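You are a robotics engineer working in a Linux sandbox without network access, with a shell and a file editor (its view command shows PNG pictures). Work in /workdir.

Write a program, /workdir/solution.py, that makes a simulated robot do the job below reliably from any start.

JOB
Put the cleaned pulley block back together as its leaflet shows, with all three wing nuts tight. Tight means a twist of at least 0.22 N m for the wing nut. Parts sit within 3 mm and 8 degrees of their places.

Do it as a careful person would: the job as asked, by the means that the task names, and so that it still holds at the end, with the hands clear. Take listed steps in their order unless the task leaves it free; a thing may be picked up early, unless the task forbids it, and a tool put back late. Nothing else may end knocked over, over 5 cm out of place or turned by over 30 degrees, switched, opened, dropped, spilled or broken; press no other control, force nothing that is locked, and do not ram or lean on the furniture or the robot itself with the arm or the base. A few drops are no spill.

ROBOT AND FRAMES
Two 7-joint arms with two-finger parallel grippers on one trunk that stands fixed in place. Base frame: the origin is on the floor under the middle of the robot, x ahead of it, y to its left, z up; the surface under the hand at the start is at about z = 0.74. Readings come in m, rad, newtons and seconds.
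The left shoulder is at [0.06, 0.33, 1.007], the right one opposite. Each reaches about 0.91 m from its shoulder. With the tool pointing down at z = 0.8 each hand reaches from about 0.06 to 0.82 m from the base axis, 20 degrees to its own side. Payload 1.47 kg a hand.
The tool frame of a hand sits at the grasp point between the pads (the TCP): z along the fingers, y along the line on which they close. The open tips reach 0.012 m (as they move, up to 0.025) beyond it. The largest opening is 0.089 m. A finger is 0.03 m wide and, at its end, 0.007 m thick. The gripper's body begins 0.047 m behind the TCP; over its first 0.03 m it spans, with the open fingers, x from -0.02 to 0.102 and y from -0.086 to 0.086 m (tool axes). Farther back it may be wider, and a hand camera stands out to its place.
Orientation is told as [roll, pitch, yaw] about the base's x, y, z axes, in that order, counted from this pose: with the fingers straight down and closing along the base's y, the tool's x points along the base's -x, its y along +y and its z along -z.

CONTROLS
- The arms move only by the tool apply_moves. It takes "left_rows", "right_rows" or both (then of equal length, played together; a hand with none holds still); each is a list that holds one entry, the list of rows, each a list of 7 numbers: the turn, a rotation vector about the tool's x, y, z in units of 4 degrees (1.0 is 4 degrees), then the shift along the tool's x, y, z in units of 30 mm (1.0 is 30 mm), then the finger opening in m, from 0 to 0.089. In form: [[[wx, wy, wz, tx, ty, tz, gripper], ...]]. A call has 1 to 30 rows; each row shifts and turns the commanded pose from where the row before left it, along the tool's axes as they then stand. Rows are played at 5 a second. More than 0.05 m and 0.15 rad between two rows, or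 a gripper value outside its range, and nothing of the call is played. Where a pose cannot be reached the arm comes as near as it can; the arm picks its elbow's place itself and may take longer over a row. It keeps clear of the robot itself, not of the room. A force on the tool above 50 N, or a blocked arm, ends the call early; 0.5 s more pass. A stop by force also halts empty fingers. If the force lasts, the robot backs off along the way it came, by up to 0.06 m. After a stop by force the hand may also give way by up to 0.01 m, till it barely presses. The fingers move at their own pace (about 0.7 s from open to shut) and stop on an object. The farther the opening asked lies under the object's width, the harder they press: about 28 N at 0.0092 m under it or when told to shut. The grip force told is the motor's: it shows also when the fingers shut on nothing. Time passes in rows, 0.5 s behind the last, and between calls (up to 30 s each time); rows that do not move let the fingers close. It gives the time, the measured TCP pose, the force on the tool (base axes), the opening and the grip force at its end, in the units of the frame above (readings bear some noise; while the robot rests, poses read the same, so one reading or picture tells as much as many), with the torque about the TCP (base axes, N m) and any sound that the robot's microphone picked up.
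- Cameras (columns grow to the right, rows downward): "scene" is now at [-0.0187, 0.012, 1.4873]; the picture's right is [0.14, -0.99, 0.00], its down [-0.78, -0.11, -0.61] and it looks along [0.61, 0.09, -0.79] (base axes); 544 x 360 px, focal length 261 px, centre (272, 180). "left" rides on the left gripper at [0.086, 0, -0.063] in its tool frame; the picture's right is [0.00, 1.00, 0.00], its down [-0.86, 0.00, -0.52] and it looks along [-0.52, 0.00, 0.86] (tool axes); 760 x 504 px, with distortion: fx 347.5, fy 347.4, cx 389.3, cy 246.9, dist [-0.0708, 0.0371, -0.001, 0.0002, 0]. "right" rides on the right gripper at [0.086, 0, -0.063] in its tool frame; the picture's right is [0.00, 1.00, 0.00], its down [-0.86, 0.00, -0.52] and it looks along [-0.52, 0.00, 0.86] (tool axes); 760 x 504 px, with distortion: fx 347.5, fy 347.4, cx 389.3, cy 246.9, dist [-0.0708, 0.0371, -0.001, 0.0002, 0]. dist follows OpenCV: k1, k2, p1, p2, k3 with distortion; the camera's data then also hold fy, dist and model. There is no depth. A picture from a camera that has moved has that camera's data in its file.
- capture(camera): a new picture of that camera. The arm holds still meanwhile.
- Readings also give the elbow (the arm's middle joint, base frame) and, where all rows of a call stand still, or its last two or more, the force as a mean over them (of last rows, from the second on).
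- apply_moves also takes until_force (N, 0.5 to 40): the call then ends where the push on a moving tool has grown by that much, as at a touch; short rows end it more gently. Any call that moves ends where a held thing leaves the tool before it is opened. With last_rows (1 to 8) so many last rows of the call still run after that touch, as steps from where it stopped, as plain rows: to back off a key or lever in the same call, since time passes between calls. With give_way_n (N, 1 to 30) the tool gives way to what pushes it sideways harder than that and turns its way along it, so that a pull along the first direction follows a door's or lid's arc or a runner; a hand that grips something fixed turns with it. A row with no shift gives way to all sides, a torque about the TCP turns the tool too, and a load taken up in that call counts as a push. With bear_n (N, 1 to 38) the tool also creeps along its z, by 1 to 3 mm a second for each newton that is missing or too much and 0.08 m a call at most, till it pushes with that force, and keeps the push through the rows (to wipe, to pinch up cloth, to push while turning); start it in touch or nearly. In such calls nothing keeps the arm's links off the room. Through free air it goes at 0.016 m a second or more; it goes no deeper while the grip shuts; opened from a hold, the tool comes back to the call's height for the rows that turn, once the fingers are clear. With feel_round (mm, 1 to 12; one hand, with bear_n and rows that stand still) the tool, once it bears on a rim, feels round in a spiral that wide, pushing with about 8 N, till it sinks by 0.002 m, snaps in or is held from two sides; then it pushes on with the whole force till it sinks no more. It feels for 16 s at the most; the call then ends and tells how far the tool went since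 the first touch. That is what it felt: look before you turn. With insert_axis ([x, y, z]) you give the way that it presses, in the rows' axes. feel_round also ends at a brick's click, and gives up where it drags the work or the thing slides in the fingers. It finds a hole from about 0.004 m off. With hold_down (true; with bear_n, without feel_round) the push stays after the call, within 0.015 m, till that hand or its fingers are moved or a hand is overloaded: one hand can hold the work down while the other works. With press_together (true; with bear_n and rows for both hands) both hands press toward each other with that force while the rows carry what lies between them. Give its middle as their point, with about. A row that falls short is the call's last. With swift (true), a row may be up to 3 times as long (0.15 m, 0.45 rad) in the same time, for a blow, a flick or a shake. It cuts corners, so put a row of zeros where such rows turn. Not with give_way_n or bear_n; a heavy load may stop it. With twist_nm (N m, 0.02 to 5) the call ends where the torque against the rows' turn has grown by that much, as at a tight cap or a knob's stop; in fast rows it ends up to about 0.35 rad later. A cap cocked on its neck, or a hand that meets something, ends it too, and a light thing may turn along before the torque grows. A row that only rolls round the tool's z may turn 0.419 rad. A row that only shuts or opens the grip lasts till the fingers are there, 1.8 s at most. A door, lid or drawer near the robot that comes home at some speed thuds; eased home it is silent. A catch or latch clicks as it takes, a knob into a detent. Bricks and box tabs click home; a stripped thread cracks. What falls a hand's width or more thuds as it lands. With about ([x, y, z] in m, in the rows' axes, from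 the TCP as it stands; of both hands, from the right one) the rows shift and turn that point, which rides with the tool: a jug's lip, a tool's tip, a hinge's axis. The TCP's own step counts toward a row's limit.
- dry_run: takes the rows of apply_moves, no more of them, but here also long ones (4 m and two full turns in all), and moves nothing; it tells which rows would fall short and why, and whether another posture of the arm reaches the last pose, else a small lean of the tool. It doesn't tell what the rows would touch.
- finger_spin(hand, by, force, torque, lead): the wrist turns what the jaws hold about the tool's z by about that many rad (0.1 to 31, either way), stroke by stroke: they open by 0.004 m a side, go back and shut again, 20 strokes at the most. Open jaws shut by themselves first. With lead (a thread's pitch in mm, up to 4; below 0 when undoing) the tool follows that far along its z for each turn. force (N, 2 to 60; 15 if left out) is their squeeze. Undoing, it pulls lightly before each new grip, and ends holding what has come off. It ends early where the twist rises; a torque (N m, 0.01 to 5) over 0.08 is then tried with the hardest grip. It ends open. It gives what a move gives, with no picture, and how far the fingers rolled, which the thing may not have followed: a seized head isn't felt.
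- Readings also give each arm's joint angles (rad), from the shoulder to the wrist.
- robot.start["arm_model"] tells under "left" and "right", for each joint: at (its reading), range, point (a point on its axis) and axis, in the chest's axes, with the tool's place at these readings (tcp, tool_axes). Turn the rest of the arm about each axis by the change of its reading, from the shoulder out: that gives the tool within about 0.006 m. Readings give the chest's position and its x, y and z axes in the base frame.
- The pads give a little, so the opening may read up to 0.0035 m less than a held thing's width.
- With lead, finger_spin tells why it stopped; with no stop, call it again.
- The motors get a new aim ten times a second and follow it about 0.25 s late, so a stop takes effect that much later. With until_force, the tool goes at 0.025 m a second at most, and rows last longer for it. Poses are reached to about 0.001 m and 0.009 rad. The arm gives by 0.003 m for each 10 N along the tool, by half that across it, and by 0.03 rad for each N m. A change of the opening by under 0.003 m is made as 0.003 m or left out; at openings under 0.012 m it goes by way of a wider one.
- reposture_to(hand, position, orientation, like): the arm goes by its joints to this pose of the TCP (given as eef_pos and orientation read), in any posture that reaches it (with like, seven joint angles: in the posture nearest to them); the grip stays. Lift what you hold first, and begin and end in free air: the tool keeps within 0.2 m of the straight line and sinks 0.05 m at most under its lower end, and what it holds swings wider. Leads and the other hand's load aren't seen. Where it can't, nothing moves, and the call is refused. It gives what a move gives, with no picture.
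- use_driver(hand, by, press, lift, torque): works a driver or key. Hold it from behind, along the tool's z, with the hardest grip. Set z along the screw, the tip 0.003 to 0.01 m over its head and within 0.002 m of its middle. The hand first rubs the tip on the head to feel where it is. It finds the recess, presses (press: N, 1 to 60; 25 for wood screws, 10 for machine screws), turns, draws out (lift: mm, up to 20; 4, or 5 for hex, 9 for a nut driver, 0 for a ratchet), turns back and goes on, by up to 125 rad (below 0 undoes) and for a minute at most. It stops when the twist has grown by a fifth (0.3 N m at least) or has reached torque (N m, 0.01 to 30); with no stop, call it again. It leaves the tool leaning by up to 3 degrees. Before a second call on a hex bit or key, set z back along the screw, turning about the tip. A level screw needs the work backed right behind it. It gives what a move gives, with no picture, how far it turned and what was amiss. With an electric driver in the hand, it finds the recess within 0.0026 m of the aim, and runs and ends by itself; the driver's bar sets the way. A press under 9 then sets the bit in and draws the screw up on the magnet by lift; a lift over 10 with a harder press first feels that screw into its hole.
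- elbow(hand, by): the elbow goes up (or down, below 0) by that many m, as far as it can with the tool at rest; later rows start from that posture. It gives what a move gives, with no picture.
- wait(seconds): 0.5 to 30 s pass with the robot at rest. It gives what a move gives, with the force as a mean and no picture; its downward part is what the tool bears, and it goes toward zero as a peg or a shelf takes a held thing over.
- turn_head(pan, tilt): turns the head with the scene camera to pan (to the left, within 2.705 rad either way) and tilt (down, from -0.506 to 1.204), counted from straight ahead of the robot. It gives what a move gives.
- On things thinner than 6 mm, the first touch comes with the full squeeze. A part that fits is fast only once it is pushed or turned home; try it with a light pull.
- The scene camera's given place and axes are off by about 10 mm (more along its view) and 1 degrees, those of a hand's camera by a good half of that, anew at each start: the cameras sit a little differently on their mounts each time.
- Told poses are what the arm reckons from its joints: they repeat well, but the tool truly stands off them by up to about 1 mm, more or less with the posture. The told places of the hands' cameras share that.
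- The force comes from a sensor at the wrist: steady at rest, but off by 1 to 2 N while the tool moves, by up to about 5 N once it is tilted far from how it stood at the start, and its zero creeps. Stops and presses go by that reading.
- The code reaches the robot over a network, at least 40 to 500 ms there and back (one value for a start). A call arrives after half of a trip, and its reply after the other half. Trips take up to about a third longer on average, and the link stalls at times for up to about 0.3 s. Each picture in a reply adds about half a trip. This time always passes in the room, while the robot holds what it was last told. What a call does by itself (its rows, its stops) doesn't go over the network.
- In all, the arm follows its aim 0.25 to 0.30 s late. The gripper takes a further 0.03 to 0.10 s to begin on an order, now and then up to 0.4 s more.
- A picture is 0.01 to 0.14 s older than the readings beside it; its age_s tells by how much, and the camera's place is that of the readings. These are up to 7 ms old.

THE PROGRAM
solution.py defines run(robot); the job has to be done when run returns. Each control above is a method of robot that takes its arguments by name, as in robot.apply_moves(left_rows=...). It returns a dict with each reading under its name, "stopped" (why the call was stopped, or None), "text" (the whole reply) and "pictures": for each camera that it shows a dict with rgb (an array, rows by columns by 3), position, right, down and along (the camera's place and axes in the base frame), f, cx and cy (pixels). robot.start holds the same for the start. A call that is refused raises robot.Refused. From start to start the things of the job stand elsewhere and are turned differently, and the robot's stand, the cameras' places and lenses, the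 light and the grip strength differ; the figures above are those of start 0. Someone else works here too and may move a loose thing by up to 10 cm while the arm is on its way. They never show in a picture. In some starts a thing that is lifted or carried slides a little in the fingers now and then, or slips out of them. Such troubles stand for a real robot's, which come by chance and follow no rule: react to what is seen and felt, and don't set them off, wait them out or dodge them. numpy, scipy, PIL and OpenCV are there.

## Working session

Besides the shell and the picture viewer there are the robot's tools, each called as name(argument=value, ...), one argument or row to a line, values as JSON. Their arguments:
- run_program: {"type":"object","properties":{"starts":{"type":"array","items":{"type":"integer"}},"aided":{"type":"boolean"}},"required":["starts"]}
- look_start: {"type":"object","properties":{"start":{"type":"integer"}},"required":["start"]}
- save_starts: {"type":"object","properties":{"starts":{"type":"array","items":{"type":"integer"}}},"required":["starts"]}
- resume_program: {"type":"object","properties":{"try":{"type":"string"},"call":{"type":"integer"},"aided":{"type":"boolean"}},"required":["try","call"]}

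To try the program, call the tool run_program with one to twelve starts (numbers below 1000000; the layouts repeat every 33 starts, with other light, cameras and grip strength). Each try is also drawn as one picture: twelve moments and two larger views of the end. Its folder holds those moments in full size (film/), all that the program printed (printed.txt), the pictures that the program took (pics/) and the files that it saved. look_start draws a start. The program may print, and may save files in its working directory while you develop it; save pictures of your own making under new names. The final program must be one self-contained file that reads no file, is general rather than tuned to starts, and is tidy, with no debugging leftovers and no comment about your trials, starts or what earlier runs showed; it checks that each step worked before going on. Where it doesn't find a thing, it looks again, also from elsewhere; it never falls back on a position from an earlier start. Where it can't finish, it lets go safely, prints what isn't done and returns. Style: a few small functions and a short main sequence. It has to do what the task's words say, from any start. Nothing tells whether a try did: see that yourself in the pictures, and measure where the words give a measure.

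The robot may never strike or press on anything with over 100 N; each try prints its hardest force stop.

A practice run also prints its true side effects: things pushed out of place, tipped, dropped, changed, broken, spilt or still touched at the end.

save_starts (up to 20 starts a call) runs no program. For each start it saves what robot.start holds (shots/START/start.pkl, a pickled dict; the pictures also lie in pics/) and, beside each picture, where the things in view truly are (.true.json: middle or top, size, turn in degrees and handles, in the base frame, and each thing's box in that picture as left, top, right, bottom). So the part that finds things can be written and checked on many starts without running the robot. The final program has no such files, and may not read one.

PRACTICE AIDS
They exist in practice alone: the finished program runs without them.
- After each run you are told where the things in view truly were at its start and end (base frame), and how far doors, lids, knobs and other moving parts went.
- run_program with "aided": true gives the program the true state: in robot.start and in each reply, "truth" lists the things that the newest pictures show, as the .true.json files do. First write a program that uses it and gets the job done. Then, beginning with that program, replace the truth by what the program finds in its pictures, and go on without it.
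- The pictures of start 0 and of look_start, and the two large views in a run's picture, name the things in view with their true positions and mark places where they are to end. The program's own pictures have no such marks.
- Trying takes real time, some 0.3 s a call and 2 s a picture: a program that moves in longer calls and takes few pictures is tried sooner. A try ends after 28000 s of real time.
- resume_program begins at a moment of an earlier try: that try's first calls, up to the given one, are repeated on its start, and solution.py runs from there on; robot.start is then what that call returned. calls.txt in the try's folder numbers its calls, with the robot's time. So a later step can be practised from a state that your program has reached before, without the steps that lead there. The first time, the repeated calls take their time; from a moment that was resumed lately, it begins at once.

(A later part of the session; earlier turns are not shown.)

```bash
cd /workdir && cat src/e_job.py
```

```text
# ---------------------------------------------------------------- the job

LOOK_HEIGHT = 0.21
CARRY_HEIGHT = 0.034
OVER_PINS = 0.072
LEANS = np.radians([0, 15, 25, 35, 45, 55, -15])
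WORK_SITE = np.array([0.43, 0.0])
SWEEPS = [((0.46, 0.64), (-0.04, 0.13, 0.3), (0.04, -0.13)),
          ((0.34, 0.55, 0.7), (0.04, 0.22, 0.42), (-0.04, -0.24))]
HOOK_PIN, MIDDLE_PIN, TIE_PIN = 1, 0, -1
LEAFLET = [  # part, its pin, height of its underside over the table in mm
    (COLLAR, HOOK_PIN, 5), (SPACER, TIE_PIN, 5), (BUSH, MIDDLE_PIN, 5), (SHEAVE, MIDDLE_PIN, 5),
    (HOOK, HOOK_PIN, 17), (MIDDLE, MIDDLE_PIN, 23),
    (COLLAR, HOOK_PIN, 33), (SPACER, TIE_PIN, 27), (BUSH, MIDDLE_PIN, 27), (SHEAVE, MIDDLE_PIN, 27),
    (COVER, MIDDLE_PIN, 45),
    (WASHER, HOOK_PIN, 50), (WASHER, MIDDLE_PIN, 50), (WASHER, TIE_PIN, 50)]


@dataclass
class Hold:
    """How a part sits in a hand: its pose as seen from the upright hand, and the hand's lean."""
    kind: Kind
    offset: np.ndarray
    lean: float
    origin: np.ndarray

    @classmethod
    def planned(cls, thing, turn, lean):
        kind = thing.kind
        contact = np.array([-np.sign(lean) * 0.007, 0, tip_depth(kind.width)])
        contact = on_tool(contact, np.r_[0, 0, 0, 0, lean])
        rise = max(kind.tips, TABLE + 0.3 * MM - thing.pose[2]) + 0.004 * abs(np.sin(lean))
        offset = np.r_[contact - turn_z(turn) @ [kind.grip_at, 0, rise], turn]
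        return cls(kind, offset, lean, thing.pose)

    def hand(self, pose):
        yaw = pose[3] - self.offset[3]
        return np.r_[pose[:3] - turn_z(yaw) @ self.offset[:3], yaw, self.lean]

    def part(self, hand):
        return np.r_[placed(self.offset[:3], hand), hand[3] + self.offset[3]]

    def settle(self, hand, pose):
        """Takes note of where the part really is; the jaws centre it between them."""
        along, _, up = turn_z(-hand[3]) @ (pose[:3] - hand[:3])
        self.offset = np.r_[along, 0, up, pose[3] - hand[3]]


class Job:
    def __init__(self, robot):
        self.arms = [Arm(robot, "left"), Arm(robot, "right")]
        self.bench = Bench()
        self.sighted_by = None
        for arm in self.arms:
            self.bench.chart(arm.view(robot.start["pictures"][arm.side], slack=8 * MM))

    # getting about

    def allows(self, arm, pose):
        return arm.reaches(pose) and self.bench.clears(pose)

    def park(self, arm):
        goal = np.array([0.42, 0.44 * arm.sign, 1.02, arm.sign * np.pi / 2, 0])
        if np.abs(arm.pose - goal).max() > 0.01:
            self.travel(arm, goal, alone=False)

    def travel(self, arm, goal, alone=True):
        """Takes a hand up, over and down to goal, with the other hand out of its way."""
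        if alone:
            self.park(self.arms[arm is self.arms[0]])
        if not arm.hold:
            arm.lift_elbow()
        route = [arm.above(arm.pose), arm.above(goal)]
        if not all(self.allows(arm, pose) for pose in np.linspace(*route, 20)[1:-1]):
            middle = np.mean(route, axis=0)[:3].clip(max=[0.45, 0.35, 2])
            route[1:1] = [np.r_[middle, pose[3:]] for pose in route]
        arm.move(*route, goal)

    def carry(self, arm, goal):
        """Takes the held part to goal just above the loose parts, and higher only over the block."""
        hold, gaps = arm.hold, self.bench.gaps(TABLE + 0.025)
        low = hold.hand(np.r_[0, 0, TABLE + CARRY_HEIGHT, 0])[2]
        way = eased(arm.pose, goal, 0.03)
        reach = max(hold.kind.radius, 0.04) + 0.015 + 0.15 * abs(np.sin(goal[4]))
        heights = np.where(gap_at(gaps, way) < reach, low + OVER_PINS - CARRY_HEIGHT, low)
        run = np.linalg.norm(way[:, None, :2] - way[:, :2], axis=2)
        way[:, 2] = np.max(heights - np.maximum(run - 0.02, 0), axis=1)
        start = np.r_[arm.pose[:2], way[0, 2], arm.pose[3:]]
        arm.follow(np.vstack([eased(arm.pose, start), way, eased(way[-1], goal)]))

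    # looking

    def look(self, arm, point, yaw, height=LOOK_HEIGHT):
        """A view of a point of the table, from as nearly straight above as can be."""
        inward, arm.opening = heading(arm.facing(point)), WIDE_OPEN
        for back, turn, lean in product((0, 0.03, 0.06, 0.1, 0.15), np.radians(
                [0, 30, -30, 60, -60, 90, -90, 135, -135, 180]), np.radians([20, 35, 50, 0])):
            eye = np.r_[point[:2], TABLE + height] + back * inward
            axes = tool_axes(np.r_[eye, yaw + turn, lean])
            pose = arm.within_turn(np.r_[eye - axes @ CAMERA, yaw + turn, lean])
            right, down, along = CAMERA_AXES @ axes.T @ (np.r_[point[:2], TABLE] - eye)
            if -0.4 < down / along < 0.12 and abs(right / along) < 0.7 and self.allows(arm, pose):
                self.travel(arm, pose)
                return arm.view()
        raise Trouble("found no pose to look from")

    def survey(self, xs, *ys):
        """Looks the table over, each hand from its own side."""
        for arm, row in zip(self.arms, ys):
            arm.opening = WIDE_OPEN
            for i, y in enumerate(row):
                for x in xs[::(-1) ** i]:
                    pose = np.array([x, y + arm.sign * CAMERA[0], 0.98, arm.sign * np.pi / 2, 0])
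                    pose = arm.within_turn(pose)
                    if self.allows(arm, pose):
                        self.travel(arm, pose)
                        self.bench.note(arm.view(slack=8 * MM))
        LOG("survey", [(t.kind.name, *mm(t.pose)[:2].round().tolist(), round(float(t.score), 2)) for t in self.bench.things])

    def calibrate(self, arm, pose):
        """Works out the camera's mounting error from views of the cheek plate all round."""
        views, poses = [], []
        for i, turn in enumerate(np.radians([-140, -100, -60, -20, 20, 60, 100, 140]) * arm.sign):
            yaw = arm.facing(pose) + turn
            aside = heading(yaw + np.pi / 2) * (0, 0.06, 0, -0.06)[i % 4]
            views.append(self.look(arm, pose[:3] + aside, yaw, (0.2, 0.28)[i % 2]))
            rough = match(views[-1], CHEEK, pose, 0.03, 0.2)
            poses.append(refine(views[-1:], CHEEK, rough.pose, 3, (8, 5, 2.5)).pose)
        arm.mount, pose = solve_mount(views, poses)
        LOG("mount", arm.side, arm.mount * 1e3, mm(pose))
        return pose

    def inspect(self, thing):
        """Has the hand that would take a thing look at it closely; forgets it if it isn't there."""
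        kind, pose, bench = thing.kind, thing.pose, self.bench
        arm, hold = self.plan_grasp(thing, self.arms)
        if bench.stack and self.sighted_by is not arm:
            self.see_block(arm)
        centre = placed(np.r_[kind.edges[:, :2].mean(0), 0], pose)
        view = self.look(arm, centre, hold.hand(pose)[3] if hold else arm.facing(pose))
        bench.note(view)
        bench.things = [t for t in bench.things if t not in bench.near(thing) or t.kind is not kind]
        seen = locate(view, kind, pose)
        if seen:
            bench.enter(seen)
            return arm, seen

    def find(self, kind):
        """A loose part of this kind, and the arm that has just seen it."""
        sweeps = list(SWEEPS)
        for _ in range(12):
            things = [thing for thing in self.bench.things if thing.kind is kind]
            if not things and not sweeps:
                break
            if not things:
                self.survey(*sweeps.pop(0))
            elif found := self.inspect(max(things, key=lambda thing: thing.score)):
                return found
        raise Trouble(f"no {kind.name} is to be seen")

    def see_block(self, arm):
        """Finds the pins anew, as this hand's camera has them; returns the view."""
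        bench = self.bench
        for aside in (0, 0.04, -0.04, 0):
            yaw = arm.handiest([np.r_[bench.block + [0, 0, 0, turn], 0] for turn in (0, np.pi)])[3]
            view = self.look(arm, bench.block[:3] + aside * heading(yaw + np.pi / 2), yaw)
            rough = match(view, PINS, bench.block, 0.012, 0.15)
            if rough.score < 0.55:
                rough = match(view, PINS, bench.block, 0.12)
            fine = refine([view], PINS, rough.pose, 2, (2.5, 2))
            LOG("block", arm.side, mm(fine.pose - bench.block), round(rough.score, 2), round(fine.score, 2))
            if rough.score > 0.55 and fine.score > 0.5:
                moved, bench.block = apart(fine.pose, bench.block), fine.pose
                if moved < 0.015:
                    self.sighted_by = arm
                    return view
        raise Trouble("the pins are not to be seen")

    # picking up and putting down

    def plan_grasp(self, thing, arms):
        """The arm and the hold that take a thing with the least lean and room for the fingers.

        If there is no such hold, it is None and the arm is the nearest.
        """
        kind, gaps, plans = thing.kind, self.bench.gaps(thing.pose[2] + 2 * MM, thing), []
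        turns = np.radians([0, 180] if kind.symmetry else np.arange(0, 360, 15))
        if kind is WASHER and thing.pose[2] > TABLE:
            turns = thing.pose[3] - self.bench.peg_yaw + np.radians([0, 180, 12, -12, 168, 192])
        reach = kind.width / 2 + 0.013
        fingers = np.array([(x, y * s, 0.02) for x in (-0.014, 0, 0.014)
                            for y in (reach - 0.007, reach) for s in (1, -1)])
        for arm, turn, lean in product(arms, turns, LEANS[:3] if kind is COVER else LEANS):
            hold = Hold.planned(thing, turn, lean)
            hand = arm.within_turn(hold.hand(thing.pose))
            if self.allows(arm, hand) and self.allows(arm, raised(hand, 0.035)):
                room = gap_at(gaps, on_tool(fingers, hand)).min()
                cost = (abs(lean) + (lean != 0) + 50 * max(0.012 - room, 0)
                        + apart(hand, arm.shoulder) + 0.03 * abs(hand[3] - arm.facing(hand)))
                plans.append((cost, arm, hold))
        plans += [(10 + apart(thing.pose, arm.shoulder), arm, None) for arm in arms]
        return min(plans, key=lambda plan: plan[0])[1:]

    def pick(self, arm, thing, hold):
        kind, hand = thing.kind, arm.within_turn(hold.hand(thing.pose))
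        arm.opening = kind.width + (0.03 if kind is CHEEK else 0.012)
        self.travel(arm, raised(hand, 0.045 if kind is CHEEK else 0.03))
        still = match(arm.view(), kind, thing.pose, (arm.opening - kind.width) / 3, 0.05)
        LOG("hover", kind.name, arm.side, np.degrees(hold.lean), round(still.score, 2), mm(still.pose - thing.pose))
        if still.score < 0.35:
            raise Trouble(f"the {kind.name} has been moved")
        if arm.feel(hand, 6, 0.024):
            LOG("touch", mm(arm.measured() - hand))
            if arm.place[2] > hand[2] + 4 * MM:
                raise Trouble(f"the fingers have met something over the {kind.name}")
            arm.move(raised(arm.pose, tip_depth(kind.width) - tip_depth(arm.width) + 0.5 * MM))
        arm.grip(0)
        hold.settle(arm.measured(), thing.pose)
        arm.hold = hold
        LOG("gripped", arm.width, mm(arm.measured() - hand))
        if not arm.holds():
            raise Trouble(f"the jaws have not closed on the {kind.name}")
        self.bench.remove(thing)

    def release(self, arm):
        arm.grip(arm.width + 0.008)
        arm.hold = None
        arm.move(arm.above(arm.pose))

    def put_down(self, arm, poses):
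        """Sets the held part down at the one of these poses that suits the wrist best."""
        hold = arm.hold
        hand = arm.handiest([hold.hand(pose) for pose in poses])
        self.carry(arm, raised(hand, 0.015))
        arm.feel(raised(hand, -4 * MM), 4)
        pose = hold.part(arm.measured())
        self.bench.enter(Thing(hold.kind, np.r_[pose[:2], poses[0][2], pose[3]], 3.0))
        self.release(arm)

    def draw_nearer(self, arm, thing):
        """Hooks the fingertips behind a cover plate that is out of reach and draws it in."""
        if thing.kind is not COVER:
            raise Trouble(f"no hand reaches the {thing.kind.name}")
        arm.opening = 0.02
        yaw = arm.handiest([np.r_[thing.pose + [0, 0, 0, s * np.pi / 2], 0] for s in (1, -1)])[3]
        behind = raised(thing.pose[:3], 1.5 * MM) - heading(yaw) * (COVER.width / 2 + 0.01)
        corner = np.array([-FINGER_HALF_WIDTH, 0, tip_depth(arm.opening)])
        hands = [np.r_[behind - on_tool(corner, np.r_[0, 0, 0, yaw, lean]), yaw, lean]
                 for lean in np.radians([25, 35, 45, 55, 62])]
        hands = [h for h in hands if self.allows(arm, h) and self.allows(arm, raised(h, 0.02))]
        if not hands:
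            raise Trouble("no hand reaches behind the cover plate")
        self.travel(arm, raised(hands[0], 0.02))
        if not arm.feel(hands[0], 4):
            arm.feel(hands[0] + np.r_[0.095 * heading(yaw), 0, 0], 10, 0.024)
            thing.pose = thing.pose + np.r_[arm.place[:2] - hands[0][:2], 0, 0] * 0.93
        LOG("drawn", np.degrees(hands[0][4]), mm(arm.measured() - hands[0]), arm.stopped)
        arm.move(arm.above(arm.pose))

    def take(self, kind):
        """Picks up a part; one that is reached only with a leaning hand is first brought nearer."""
        for _ in range(3):
            arm, thing = self.find(kind)
            arm, hold = self.plan_grasp(thing, [arm])
            if not hold:
                self.draw_nearer(arm, thing)
                continue
            self.pick(arm, thing, hold)
            if hold.lean == 0 or kind in (CHEEK, MIDDLE, COVER, WASHER):
                return arm
            near = np.r_[0.45, np.clip(arm.place[1], -0.2, 0.3)]
            rim = np.pad(kind.edges[:, :2], ((0, 0), (0, 1)))
            self.put_down(arm, [self.bench.free_spot(rim, [thing.pose[3]], near)])
        raise Trouble(f"can't get an upright hold of the {kind.name}")

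    def let_go(self):
        """Puts back what a hand still holds, and draws both hands up."""
        for arm in self.arms:
            if arm.holds():
                self.put_down(arm, [arm.hold.origin])
            elif arm.hold:
                self.bench.things.append(Thing(arm.hold.kind, np.r_[arm.place[:2], TABLE, 0], 3.0))
                self.release(arm)
            elif arm.pose[2] < TRAVEL_HEIGHT - 0.005:
                arm.move(arm.above(arm.pose))

    # putting together

    def set_up_block(self):
        """Brings the cheek plate to a clear place in reach of both hands and calibrates on it."""
        arm, bench = self.take(CHEEK), self.bench
        line = np.outer(np.arange(-0.08, 0.12, 0.02), [1, 0, 0])
        site = bench.free_spot(line, np.radians([0, 90, 180, 270]), WORK_SITE)
        self.put_down(arm, [site, site + [0, 0, 0, np.pi]])
        for arm in (arm, self.arms[arm is self.arms[0]]):
            site = self.calibrate(arm, site)
        bench.block, bench.stack = site, [(CHEEK, MIDDLE_PIN, 0), (PINS, MIDDLE_PIN, 0)]
        bench.things = [thing for thing in bench.things if thing.kind is not CHEEK]

    def put_on(self, arm, kind, pin, level):
        """Lowers the held part down its pin and lets go of it there."""
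        place = self.bench.place_of(kind, pin, level)
        place[3] += 0 if kind.symmetry else arm.hold.offset[3]
        turns = np.arange(0, 2 * np.pi, kind.symmetry or np.pi)
        seat = arm.handiest([arm.hold.hand(place + [0, 0, 0, turn]) for turn in turns])
        self.carry(arm, raised(seat, OVER_PINS - level * MM))
        self.sighted_by, slack = None, 4 * MM - min(kind.tips, 0)
        arm.feel(raised(seat, PIN_HEIGHT + 3 * MM - level * MM), 4, 0.02)
        for force in (10, 35) if kind is SHEAVE else (10,):
            if arm.place[2] > seat[2] + slack and arm.holds():
                arm.feel(np.r_[arm.pose[:2], seat[2] - 4 * MM, seat[3:]], 5, 0.018)
                LOG("seat", kind.name, bool(arm.stopped), mm(arm.measured() - seat), arm.force)
            if arm.place[2] > seat[2] + slack and arm.holds():
                arm.feel_round(force if arm.place[2] > seat[2] + 0.02 or kind is not SHEAVE else 35)
                LOG("felt round", mm(arm.measured() - seat), arm.force, arm.robot.last["text"][:400])
        if kind is SHEAVE:
            slack = 0.02
        if not -2.5 * MM < arm.place[2] - seat[2] < slack or not arm.holds():
            raise Trouble(f"the {kind.name} has not gone down its pin")
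        self.release(arm)

    def press_home(self, arm, place):
        """Presses a sheave, which may sit tight on its bush, down with the fingertips."""
        arm.opening = 0.03
        top = raised(place, SHEAVE.top + tip_depth(arm.opening))
        hand = arm.handiest([np.r_[top + [0, 0, 0, turn], 0] for turn in (0, np.pi)])
        self.travel(arm, raised(hand, 0.025))
        arm.feel(raised(hand, -3 * MM), 5, 0.02)
        LOG("press", mm(arm.measured() - hand))
        if arm.place[2] > hand[2] + 1 * MM:
            arm.feel(raised(hand, -0.025), 38, 0.01)
            LOG("pressed", mm(arm.measured() - hand))
        rest, self.sighted_by = arm.place[2] - hand[2], None
        arm.move(arm.above(arm.pose))
        return abs(rest) < 2.2 * MM

    def is_on(self, kind, pin, level):
        arm = min(self.arms, key=lambda arm: apart(arm.pose, self.bench.block))
        view = self.see_block(arm)
        place = self.bench.place_of(kind, pin, level)
        shown = match(view, kind, place, 2 * MM, 0.3)
        LOG("on", kind.name, round(shown.score, 2), mm(shown.pose - place))
        return shown.score > 0.5 and (kind is not SHEAVE or self.press_home(arm, place))

    def fit(self, kind, pin, level):
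        for _ in range(6):
            try:
                self.put_on(self.take(kind), kind, pin, level)
            except Trouble as trouble:
                LOG("TROUBLE", trouble)
                self.let_go()
            if self.is_on(kind, pin, level):
                return self.bench.stack.append((kind, pin, level))
        raise Trouble(f"the {kind.name} won't go on")

    def persist(self, step, *details):
        """Does a step, starting over when it doesn't work."""
        for tries_left in reversed(range(5)):
            try:
                return step(*details)
            except Trouble as trouble:
                LOG("TROUBLE", trouble)
                self.let_go()
                if not tries_left:
                    raise
```

run_program(
  starts=[0,4,9,22,13],
)

```text
start 0: the program ran to its end; ended at 864 s after 344 calls; force stops 0; side effects: none; picture: runs/015_start0/film.png
truly, at the start (base frame, m): red pinned cheek plate middle [0.574, -0.028, 0.77], turned -172.0 degrees; grooved sheave middle [0.493, 0.456, 0.748], turned -153.0 degrees; brass bush middle [0.572, 0.35, 0.749], turned -41.0 degrees; tall black spacer middle [0.343, 0.203, 0.749], turned -127.0 degrees; short silver collar middle [0.891, -0.135, 0.746], turned 176.0 degrees; grooved sheave middle [0.474, 0.067, 0.748], turned 86.0 degrees; brass bush middle [0.584, 0.25, 0.749], turned -171.0 degrees; tall black spacer middle [0.551, 0.115, 0.749], turned -68.0 degrees; short silver collar middle [0.408, -0.012, 0.746], turned -39.0 degrees; yellow hook middle [0.604, 0.15, 0.748], turned 93.0 degrees; grey middle plate middle [0.576, -0.183, 0.756], turned -93.0 degrees; red cover plate middle [0.667, -0.174, 0.756], turned -93.0 degrees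; wide washer middle [0.696, 0.172, 0.756], turned -85.0 degrees; wide washer middle [0.7, 0.118, 0.756], turned -85.0 degrees; wide washer middle [0.705, 0.063, 0.756], turned -85.0 degrees; wing nut middle [0.484, 0.167, 0.749], turned 167.0 degrees
truly, at the end (base frame, m): red pinned cheek plate middle [0.431, -0.081, 0.77], turned 174.0 degrees; yellow hook middle [0.343, -0.071, 0.764], turned -5.0 degrees; grey middle plate middle [0.463, -0.084, 0.765], turned -6.0 degrees; red cover plate middle [0.431, -0.081, 0.788], turned 174.0 degrees; wide washer middle [0.486, -0.087, 0.791], turned 70.0 degrees; wide washer middle [0.377, -0.075, 0.792], turned 70.0 degrees; wide washer middle [0.432, -0.081, 0.792], turned 70.0 degrees; wing nut middle [0.483, -0.226, 0.749], turned -19.0 degrees; wing nut middle [0.337, -0.209, 0.749], turned -40.0 degrees; rusty size twenty-four socket middle [0.515, -0.435, 0.758], turned -90.0 degrees; rusty size fourteen socket middle [0.515, -0.5, 0.753], turned -90.0 degrees; batten rest middle [0.622, -0.172, 0.747], turned -93.0 degrees; rusty size seventeen socket middle [0.515, -0.37, 0.754], turned -90.0 degrees; rusty size twelve socket middle [0.58, -0.435, 0.752], turned -90.0 degrees; rusty size twenty-two socket middle [0.58, -0.5, 0.756], turned -90.0 degrees; rusty size nineteen socket middle [0.58, -0.37, 0.755], turned -90.0 degrees

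start 4: the program ran to its end; ended at 778 s after 293 calls; force stops 0; side effects: none; picture: runs/015_start4/film.png
truly, at the start (base frame, m): red pinned cheek plate middle [0.659, 0.122, 0.77], turned 82.0 degrees; grooved sheave middle [0.486, 0.238, 0.748], turned -81.0 degrees; brass bush middle [0.668, -0.067, 0.749], turned -88.0 degrees; tall black spacer middle [0.73, 0.216, 0.749], turned 161.0 degrees; short silver collar middle [0.442, -0.105, 0.746], turned -141.0 degrees; grooved sheave middle [0.494, 0.343, 0.748], turned -170.0 degrees; brass bush middle [0.707, 0.271, 0.749], turned 23.0 degrees; tall black spacer middle [0.557, -0.019, 0.749], turned -116.0 degrees; short silver collar middle [0.684, -0.109, 0.746], turned -145.0 degrees; yellow hook middle [0.648, 0.413, 0.748], turned -78.0 degrees; grey middle plate middle [0.694, -0.28, 0.756], turned -93.0 degrees; red cover plate middle [0.784, -0.273, 0.756], turned -93.0 degrees; wide washer middle [0.742, 0.107, 0.756], turned -75.0 degrees; wide washer middle [0.757, 0.054, 0.756], turned -75.0 degrees; wide washer middle [0.772, 0.001, 0.756], turned -75.0 degrees; wing nut middle [0.596, -0.131, 0.749], turned -163.0 degrees
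truly, at the end (base frame, m): red pinned cheek plate middle [0.418, 0.013, 0.77], turned 178.0 degrees; yellow hook middle [0.33, 0.016, 0.764], turned -1.0 degrees; grey middle plate middle [0.45, 0.012, 0.765], turned -2.0 degrees; red cover plate middle [0.418, 0.013, 0.788], turned 178.0 degrees; wide washer middle [0.363, 0.015, 0.792], turned -78.0 degrees; wide washer middle [0.418, 0.013, 0.792], turned -80.0 degrees; wide washer middle [0.473, 0.01, 0.791], turned -108.0 degrees; red banana plug middle [0.402, 0.658, 0.747], turned 176.0 degrees; red banana plug middle [0.435, 0.666, 0.747], turned 176.0 degrees; black banana plug middle [0.369, 0.661, 0.747], turned 176.0 degrees; red banana plug middle [0.336, 0.656, 0.747], turned 176.0 degrees; red banana plug middle [0.303, 0.665, 0.747], turned 176.0 degrees; washer rest middle [0.757, 0.054, 0.747], turned -75.0 degrees

start 9: the program ran to its end; ended at 624 s after 247 calls; force stops 0; side effects: none; picture: runs/015_start9/film.png
truly, at the start (base frame, m): red pinned cheek plate middle [0.581, 0.186, 0.77], turned 79.0 degrees; grooved sheave middle [0.667, 0.502, 0.748], turned 113.0 degrees; brass bush middle [0.475, 0.238, 0.749], turned -151.0 degrees; tall black spacer middle [0.513, 0.401, 0.749], turned 14.0 degrees; short silver collar middle [0.505, 0.348, 0.746], turned -165.0 degrees; grooved sheave middle [0.616, 0.414, 0.748], turned -90.0 degrees; brass bush middle [0.736, 0.385, 0.749], turned 150.0 degrees; tall black spacer middle [0.412, 0.053, 0.749], turned 20.0 degrees; short silver collar middle [0.556, -0.092, 0.746], turned -101.0 degrees; yellow hook middle [0.727, 0.294, 0.748], turned 82.0 degrees; grey middle plate middle [0.734, -0.121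, 0.756], turned -102.0 degrees; red cover plate middle [0.825, -0.128, 0.756], turned -102.0 degrees; wide washer middle [0.673, 0.163, 0.756], turned -83.0 degrees; wide washer middle [0.679, 0.108, 0.756], turned -83.0 degrees; wide washer middle [0.685, 0.054, 0.756], turned -83.0 degrees; wing nut middle [0.648, -0.063, 0.749], turned -114.0 degrees
truly, at the end (base frame, m): red pinned cheek plate middle [0.45, -0.018, 0.77], turned -179.0 degrees; grooved sheave middle [0.667, 0.502, 0.748], turned 113.0 degrees; brass bush middle [0.45, -0.018, 0.754], turned -133.0 degrees; tall black spacer middle [0.395, -0.019, 0.754], turned -2.0 degrees; short silver collar middle [0.505, -0.017, 0.751], turned -160.0 degrees; grooved sheave middle [0.451, -0.017, 0.753], turned -103.0 degrees; brass bush middle [0.736, 0.385, 0.749], turned 150.0 degrees; tall black spacer middle [0.412, 0.053, 0.749], turned 20.0 degrees; short silver collar middle [0.556, -0.092, 0.746], turned -101.0 degrees; yellow hook middle [0.52, -0.033, 0.751], turned -179.0 degrees; grey middle plate middle [0.734, -0.121, 0.756], turned -102.0 degrees; red cover plate middle [0.825, -0.128, 0.756], turned -102.0 degrees; wing nut middle [0.456, 0.16, 0.749], turned -52.0 degrees; washer rest middle [0.679, 0.108, 0.747], turned -83.0 degrees; rusty size seventeen socket middle [0.515, -0.32, 0.754], turned -90.0 degrees; rusty size nineteen socket middle [0.58, -0.32, 0.755], turned -90.0 degrees
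FAILED the hook won't go on

start 22: the program ran to its end; ended at 542 s after 261 calls; force stops 0; side effects: none; picture: runs/015_start22/film.png
truly, at the start (base frame, m): red pinned cheek plate middle [0.6, 0.207, 0.77], turned -93.0 degrees; grooved sheave middle [0.675, 0.505, 0.748], turned 53.0 degrees; brass bush middle [0.406, 0.219, 0.749], turned -173.0 degrees; tall black spacer middle [0.509, 0.121, 0.749], turned 141.0 degrees; short silver collar middle [0.444, 0.04, 0.746], turned 82.0 degrees; grooved sheave middle [0.639, 0.048, 0.748], turned -125.0 degrees; brass bush middle [0.795, 0.134, 0.749], turned -155.0 degrees; tall black spacer middle [0.722, -0.033, 0.749], turned -47.0 degrees; short silver collar middle [0.55, 0.063, 0.746], turned 30.0 degrees; yellow hook middle [0.629, 0.395, 0.748], turned -130.0 degrees; grey middle plate middle [0.746, -0.164, 0.756], turned -82.0 degrees; red cover plate middle [0.834, -0.139, 0.756], turned -82.0 degrees; wide washer middle [0.735, 0.19, 0.756], turned -90.0 degrees; wide washer middle [0.735, 0.135, 0.756], turned -90.0 degrees; wide washer middle [0.735, 0.08, 0.756], turned -90.0 degrees; wing nut middle [0.672, 0.251, 0.749], turned 48.0 degrees
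truly, at the end (base frame, m): red pinned cheek plate middle [0.419, -0.038, 0.77], turned 1.0 degrees; grooved sheave middle [0.675, 0.505, 0.748], turned 53.0 degrees; tall black spacer middle [0.364, -0.039, 0.754], turned 171.0 degrees; short silver collar middle [0.474, -0.038, 0.751], turned 141.0 degrees; grooved sheave middle [0.419, -0.038, 0.753], turned -94.0 degrees; brass bush middle [0.419, -0.038, 0.754], turned -124.0 degrees; yellow hook middle [0.52, -0.038, 0.757], turned 167.0 degrees; grey middle plate middle [0.746, -0.164, 0.756], turned -82.0 degrees; red cover plate middle [0.834, -0.139, 0.756], turned -82.0 degrees; wing nut middle [0.672, 0.251, 0.749], turned 48.0 degrees; red banana plug middle [0.402, 0.758, 0.747], turned 176.0 degrees; black banana plug middle [0.369, 0.761, 0.747], turned 176.0 degrees; red banana plug middle [0.435, 0.766, 0.747], turned 176.0 degrees; red banana plug middle [0.336, 0.756, 0.747], turned 176.0 degrees; washer rest middle [0.735, 0.135, 0.747], turned -90.0 degrees; red banana plug middle [0.303, 0.765, 0.747], turned 176.0 degrees
FAILED the hook won't go on

start 13: the program ran to its end; ended at 786 s after 335 calls; force stops 0; side effects: none; picture: runs/015_start13/film.png
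truly, at the start (base frame, m): red pinned cheek plate middle [0.439, 0.006, 0.77], turned 1.0 degrees; grooved sheave middle [0.472, 0.295, 0.748], turned -48.0 degrees; brass bush middle [0.647, 0.213, 0.749], turned -158.0 degrees; tall black spacer middle [0.545, 0.013, 0.749], turned -48.0 degrees; short silver collar middle [0.587, -0.074, 0.746], turned -73.0 degrees; grooved sheave middle [0.561, 0.172, 0.748], turned 41.0 degrees; brass bush middle [0.666, 0.154, 0.749], turned -94.0 degrees; tall black spacer middle [0.717, 0.29, 0.749], turned 134.0 degrees; short silver collar middle [0.668, -0.049, 0.746], turned 171.0 degrees; yellow hook middle [0.763, -0.102, 0.748], turned 5.0 degrees; grey middle plate middle [0.679, -0.26, 0.756], turned -90.0 degrees; red cover plate middle [0.769, -0.248, 0.756], turned -90.0 degrees; wide washer middle [0.737, 0.124, 0.756], turned -95.0 degrees; wide washer middle [0.732, 0.069, 0.756], turned -95.0 degrees; wide washer middle [0.726, 0.014, 0.756], turned -95.0 degrees; wing nut middle [0.634, 0.082, 0.749], turned -152.0 degrees
truly, at the end (base frame, m): red pinned cheek plate middle [0.433, 0.001, 0.77], turned -93.0 degrees; yellow hook middle [0.439, 0.089, 0.764], turned -92.0 degrees; grey middle plate middle [0.432, -0.03, 0.765], turned -93.0 degrees; red cover plate middle [0.433, 0.001, 0.788], turned -93.0 degrees; wide washer middle [0.431, -0.054, 0.791], turned -170.0 degrees; wide washer middle [0.433, 0.002, 0.792], turned -169.0 degrees; wide washer middle [0.437, 0.056, 0.792], turned -169.0 degrees; wing nut middle [0.634, 0.082, 0.749], turned -152.0 degrees; wing nut middle [0.499, 0.08, 0.749], turned -73.0 degrees; rusty size seventeen socket middle [0.565, -0.42, 0.754], turned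 -90.0 degrees; rusty size twenty-four socket middle [0.565, -0.485, 0.758], turned -90.0 degrees; washer rest middle [0.732, 0.069, 0.747], turned -95.0 degrees; rusty size fourteen socket middle [0.565, -0.55, 0.753], turned -90.0 degrees; rusty size nineteen socket middle [0.63, -0.42, 0.755], turned -90.0 degrees; rusty size twelve socket middle [0.63, -0.485, 0.752], turned -90.0 degrees; rusty size twenty-two socket middle [0.63, -0.55, 0.756], turned -90.0 degrees
```

```bash
cd /workdir && ./lg 015_start0 | cut -c1-260
```

```text
[22] survey [('collar', 414.0, -9.0, 0.98), ('sheave', 479.0, 67.0, 0.95), ('cheek plate', 581.0, -24.0, 0.95), ('washer', 708.0, 63.0, 0.96), ('hook', 609.0, 185.0, 0.97), ('bush', 590.0, 251.0, 0.87), ('washer', 704.0, 121.0, 0.98), ('washer', 699.0, 174.0, 
[22] STATE survey t 49.1
[24] locate cheek plate 0.74 0.93 0.95 [576.17 -25.32 740.     7.88] True
[26] hover cheek plate right 0.0 0.95 [0. 0. 0. 0.]
[28] gripped 0.012 [ 0.71  0.04 -0.12  0.01  0.11]
[51] mount right [  2.89   0.57  -0.94 -12.13  -4.73  -8.33] [427.05 -79.23 740.   180.61]
[69] mount left [ 1.54  3.46 -7.54  7.05  9.57  2.94] [428.14 -78.77 740.   180.59]
[69] STATE block t 162.6
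[73] block right [-0.97 -0.49  0.   -0.03] 0.93 0.79
[75] locate collar 0.74 0.99 0.97 [407.36 -11.41 740.     0.  ] True
[77] hover collar right 0.0 0.99 [0. 0. 0. 0.]
[79] gripped 0.02 [-0.08  0.56 -0.2   0.01  0.  ]
[82] seat collar True [ 0.26 -0.05 -0.4   0.16  0.11] [-0.2  0.   0.2]
[86] block right [ 0.09  0.25  0.   -0.01] 0.95 0.71
[86] on collar 0.84 [0. 0. 0. 0.]
[86] STATE collar t 205.7
[89] block left [ 1.24  0.3   0.   -0.02] 0.94 0.75
[93] locate spacer 0.74 0.98 1.0 [551.94 115.8  740.     0.  ] True
[95] hover spacer left 0.0 0.98 [0. 0. 0. 0.]
[97] gripped 0.016 [-0.41  0.19 -0.43  0.23  0.  ]
[100] seat spacer True [-0.03 -0.11 -0.1  -0.21  0.  ] [-0.4  0.5  0.8]
[104] block left [-0.47  0.16  0.   -0.07] 0.94 0.77
[104] on spacer 0.74 [-1.2  0.   0.   0. ]
[104] STATE spacer t 252.1
[106] locate bush 0.74 0.97 1.0 [584.4  251.29 740.     0.  ] True
[108] hover bush left 0.0 0.96 [-0.6  0.   0.   0. ]
[110] gripped 0.0188 [-0.27  0.17 -0.05 -0.22  0.  ]
[113] seat bush True [ 0.4  -0.7  42.2   0.26  0.11] [-0.4  0.6  0.1]
[114] felt round [ 4.4  -1.9  -1.5  -1.07  0.23] [0.4 2.3 6.9] time_s: 293.7
left_eef_pos: [0.4316, -0.0809, 0.7702]
left_orientation: [0.004, 0.004, 3.131]
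left_force: [0.4, 2.3, 6.9]
left_mean force: [-0.65, 0.42, 6.62]
left_moment: [0.07, 0.09, 0.02]
left_grip_width: 0.0188
left_grip_force: 27.5
left_joint angles: [1.194, 0.59, -0.389, 1.887, 0.323, 0.723, 0.609]
left_elbow: [0.1531, 0.1481, 1.224]
right_eef_pos: [0.4201, -0.4401, 1.0201]
right_orientation
[119] block left [ 3.75 -1.39  0.   -6.49] 0.95 0.87
[119] on bush 0.94 [0. 0. 0. 0.]
[119] STATE bush t 301.5
[121] locate sheave 0.74 0.99 0.99 [475.25  67.42 740.     0.  ] True
[123] hover sheave left 0.0 0.99 [0.   0.69 0.   0.  ]
[125] gripped 0.056 [ 0.41 -0.26  0.27 -0.11  0.  ]
[128] seat sheave True [ 0.78 -0.65 -0.1   0.03 -0.11] [-0.5  0.3 -2.1]
[132] block left [ 0.22  0.04  0.   -0.04] 0.92 0.74
[132] on sheave 0.99 [ 0.   -0.69  0.    0.  ]
[136] press [ 1.07  0.23  0.07 -0.04  0.  ]
[137] STATE sheave t 343.9
[139] block left [-0.87  0.    0.    0.11] 0.94 0.67
[141] locate hook 0.74 0.98 0.68 [603.91 183.78 740.   -88.25] True
[143] hover hook left 0.0 0.97 [0. 0. 0. 0.]
[145] gripped 0.024 [-0.11  0.5   0.01  0.04 -0.23]
[148] seat hook True [ 0.16  0.11 -0.2  -0.09  0.  ] [-0.1 -0.9  0. ]
[153] block left [ 0.61 -0.09  0.   -0.11] 0.95 0.76
[153] on hook 0.88 [-1.96  0.    0.   -2.15]
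[153] STATE hook t 382.0
[156] block right [-1.17 -0.26  0.   -0.  ] 0.95 0.71
[158] locate middle plate 0.754 0.99 0.97 [ 577.41 -151.04  754.    -92.77] True
[158] locate middle plate 0.74 0.87 0.31 [ 578.35 -154.84  740.    -93.49] True
[160] hover middle plate right 0.0 0.99 [0. 0. 0. 0.]
[162] gripped 0.0596 [ 0.09 -0.08 -0.1  -0.11  0.  ]
[165] seat middle plate True [ 0.26 -0.29 -0.3  -0.12  0.  ] [-0.1 -0.1  0. ]
[170] block right [-0.4  -0.11  0.   -0.05] 0.89 0.74
[170] on middle plate 0.65 [ 0.   2.   0.  -3.7]
[170] STATE middle plate t 428.8
[172] locate collar 0.74 0.99 0.93 [ 890.97 -134.5   740.      0.  ] True
[174] hover collar right 45.0 0.99 [-0.6  0.   0.   0. ]
[176] gripped 0.0196 [-0.23 -0.15  1.05  0.1  -0.08]
[183] locate collar 0.74 0.99 1.0 [ 409.52 -177.32  740.     -0.4 ] True
[187] hover collar right 0.0 0.99 [0.6 0.  0.  0. ]
[189] gripped 0.02 [ 0.67  0.28 -0.26 -0.   -0.11]
[192] seat collar True [ 0.67  0.02  0.5  -0.16  0.11] [-0.5  0.   1.8]
[196] block right [ 0.66 -0.07  0.    0.26] 0.8 0.58
[196] on collar 0.88 [0.6 0.6 0.  0. ]
[196] STATE collar t 490.8
[199] block left [ 0.78  0.16  0.   -0.35] 0.83 0.63
[201] locate spacer 0.74 0.96 1.0 [344.03 203.79 740.     0.  ] True
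[203] hover spacer left -14.999999999999998 0.98 [0.6 0.  0.  0. ]
[205] gripped 0.016 [-0.45  0.16 -0.51  0.11  0.1 ]
[213] locate spacer 0.74 0.97 1.0 [440.76 233.37 740.     0.  ] True
[215] hover spacer left 0.0 0.98 [0.  0.6 0.  0. ]
[217] gripped 0.0156 [-0.95 -0.65  0.02  0.01  0.11]
[220] seat spacer True [ 0.05 -0.25  0.2   0.1  -0.11] [0.  0.3 0.7]
[224] block left [0.05 0.02 0.   0.12] 0.86 0.61
[224] on spacer 0.63 [-0.6 -0.6  0.   0. ]
[224] STATE spacer t 564.0
[226] locate bush 0.74 0.96 1.0 [572.69 350.87 740.     0.  ] True
[228] hover bush left 0.0 0.97 [-0.6  0.   0.   0. ]
[230] gripped 0.0188 [ 0.67  0.39 -0.22 -0.03  0.06]
[233] seat bush True [ 0.42 -0.43  0.1   0.1  -0.11] [-0.7  0.4  0.6]
[237] block left [ 0.08 -0.38  0.   -0.07] 0.82 0.62
[237] on bush 0.99 [0. 0. 0. 0.]
[237] STATE bush t 595.1
[239] locate sheave 0.74 0.99 1.0 [493.52 456.62 740.     0.  ] True
[243] hover sheave left 0.0 0.99 [0.   0.69 0.   0.  ]
[245] gripped 0.0548 [ 0.49  0.1   0.27 -0.01  0.11]
[249] seat sheave True [ 0.66 -1.01 18.   -0.12 -0.17] [-0.3  0.1 -1.3]
[250] felt round [ 0.76  0.59 -1.   -0.12 -0.23] [-1.7  0.9  0.9] time_s: 633.1
left_eef_pos: [0.4324, -0.0806, 0.7894]
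left_orientation: [0.0, -0.004, 3.032]
left_force: [-1.7, 0.9, 0.9]
left_mean force: [-1.88, 2.03, 9.62]
left_moment: [-0.06, -0.12, 0.01]
left_grip_width: 0.054
left_grip_force: 26.0
left_joint angles: [0.332, 0.595, 0.559, 1.869, -0.424, 0.799, 1.004]
left_elbow: [0.2409, 0.2381, 1.225]
right_eef_pos: [0.4197, -0.4409, 1.0194]
right_orientati
[254] block left [ 0.14  0.97  0.   -0.31] 0.87 0.65
[254] on sheave 0.98 [0. 0. 0. 0.]
[256] press [-0.54 -0.55  1.3  -0.04 -0.11]
[257] pressed [ 0.96 -3.95  0.4  -0.32 -0.11]
[258] STATE sheave t 651.4
[262] block right [-0.42  1.82  0.   -2.73] 0.7 0.51
[264] locate cover plate 0.754 0.98 0.9 [ 665.84 -174.16  754.     87.32] True
[264] locate cover plate 0.74 0.78 0.25 [ 665.66 -174.06  740.     90.4 ] True
[266] hover cover plate right 0.0 0.97 [0. 0. 0. 0.]
[268] gripped 0.0596 [ 0.39  0.51  0.24 -0.02 -0.17]
[271] seat cover plate True [ 0.24 -0.04 14.   -0.21  0.  ] [ 0.2  0.  -1.7]
[272] felt round [ 0.04 -0.64  8.3   0.42 -0.4 ] [ 0.7  0.1 -0.9] time_s: 689.2
left_eef_pos: [0.4195, 0.4402, 1.018]
left_orientation: [-0.005, 0.006, 1.574]
left_force: [-0.4, 0.4, 0.0]
left_mean force: [-0.42, 0.36, -0.03]
left_moment: [-0.06, -0.09, 0.01]
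left_grip_width: 0.0296
left_grip_force: 0.0
left_joint angles: [-0.246, -0.347, -0.047, 2.243, -0.01, 1.243, -1.855]
left_elbow: [0.0109, 0.3201, 1.2999]
right_eef_pos: [0.4319, -0.0792, 0.8121]
right_orie
[272] TROUBLE the cover plate has not gone down its pin
[278] block right [-0.15 -6.11  0.    6.24] 0.77 0.36
[280] block right [-0.38 -2.46  0.    2.68] 0.92 0.79
[280] on cover plate 0.21 [ 0.   -1.72  0.    4.3 ]
[282] locate cover plate 0.754 0.98 0.91 [ 666.14 -173.81  754.     87.05] True
[282] locate cover plate 0.74 0.79 0.26 [ 665.75 -173.84  740.     83.66] True
[284] hover cover plate right 0.0 0.97 [0. 0. 0. 0.]
[286] gripped 0.0596 [ 0.05 -0.53  0.16 -0.16 -0.29]
[289] seat cover plate True [-0.28 -0.61  1.1   0.17  0.  ] [ 0.   0.  -0.6]
[295] block right [-0.  -0.6  0.   0.1] 0.96 0.99
[295] on cover plate 0.96 [0. 0. 0. 0.]
[295] STATE cover plate t 743.0
[299] block left [ 1.25  0.82  0.   -0.13] 0.94 0.88
[303] locate washer 0.755 0.99 1.0 [701.42 118.26 755.     0.  ] True
[303] locate washer 0.74 0.99 0.47 [701.13 117.86 740.     0.  ] True
[305] hover washer left 0.0 0.99 [-0.6  0.   0.   0. ]
[307] gripped 0.0212 [ 0.32 -0.35 -0.34 -0.02  0.  ]
[311] seat washer True [ 0.05 -0.32  3.7  -0.13  0.  ] [-0.4  0.2  1. ]
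[315] block left [-0.13 -0.06  0.    0.13] 0.89 0.83
[315] on washer 0.84 [0.6 0.6 0.  0. ]
[315] STATE washer t 792.8
[317] locate washer 0.755 0.99 1.0 [705.91  63.5  755.     0.  ] True
[317] locate washer 0.74 0.99 0.55 [705.64  63.32 740.     0.  ] True
[320] hover washer left 0.0 0.99 [0. 0. 0. 0.]
[322] gripped 0.0212 [ 0.21 -0.27 -0.4  -0.02  0.11]
[326] seat washer True [ 0.03 -0.16  3.7  -0.09  0.11] [-0.3  0.3  1. ]
[330] block left [-0.03 -0.31  0.    0.02] 0.87 0.88
[330] on washer 0.92 [0. 0. 0. 0.]
[330] STATE washer t 829.6
[332] locate washer 0.755 0.99 1.0 [696.92 173.36 755.     0.  ] True
[332] locate washer 0.74 0.99 0.4 [696.96 173.15 740.     0.  ] True
[334] hover washer left 0.0 0.99 [-0.6  0.   0.   0. ]
[336] gripped 0.0212 [-0.54  0.2  -0.04  0.1   0.  ]
[340] seat washer True [-0.03  0.08  3.6  -0.11  0.  ] [-0.1  0.   1.5]
[344] block left [-0.26  0.08  0.   -0.05] 0.81 0.83
[344] on washer 0.67 [-1.2  0.   0.   0. ]
[344] STATE washer t 863.0
```

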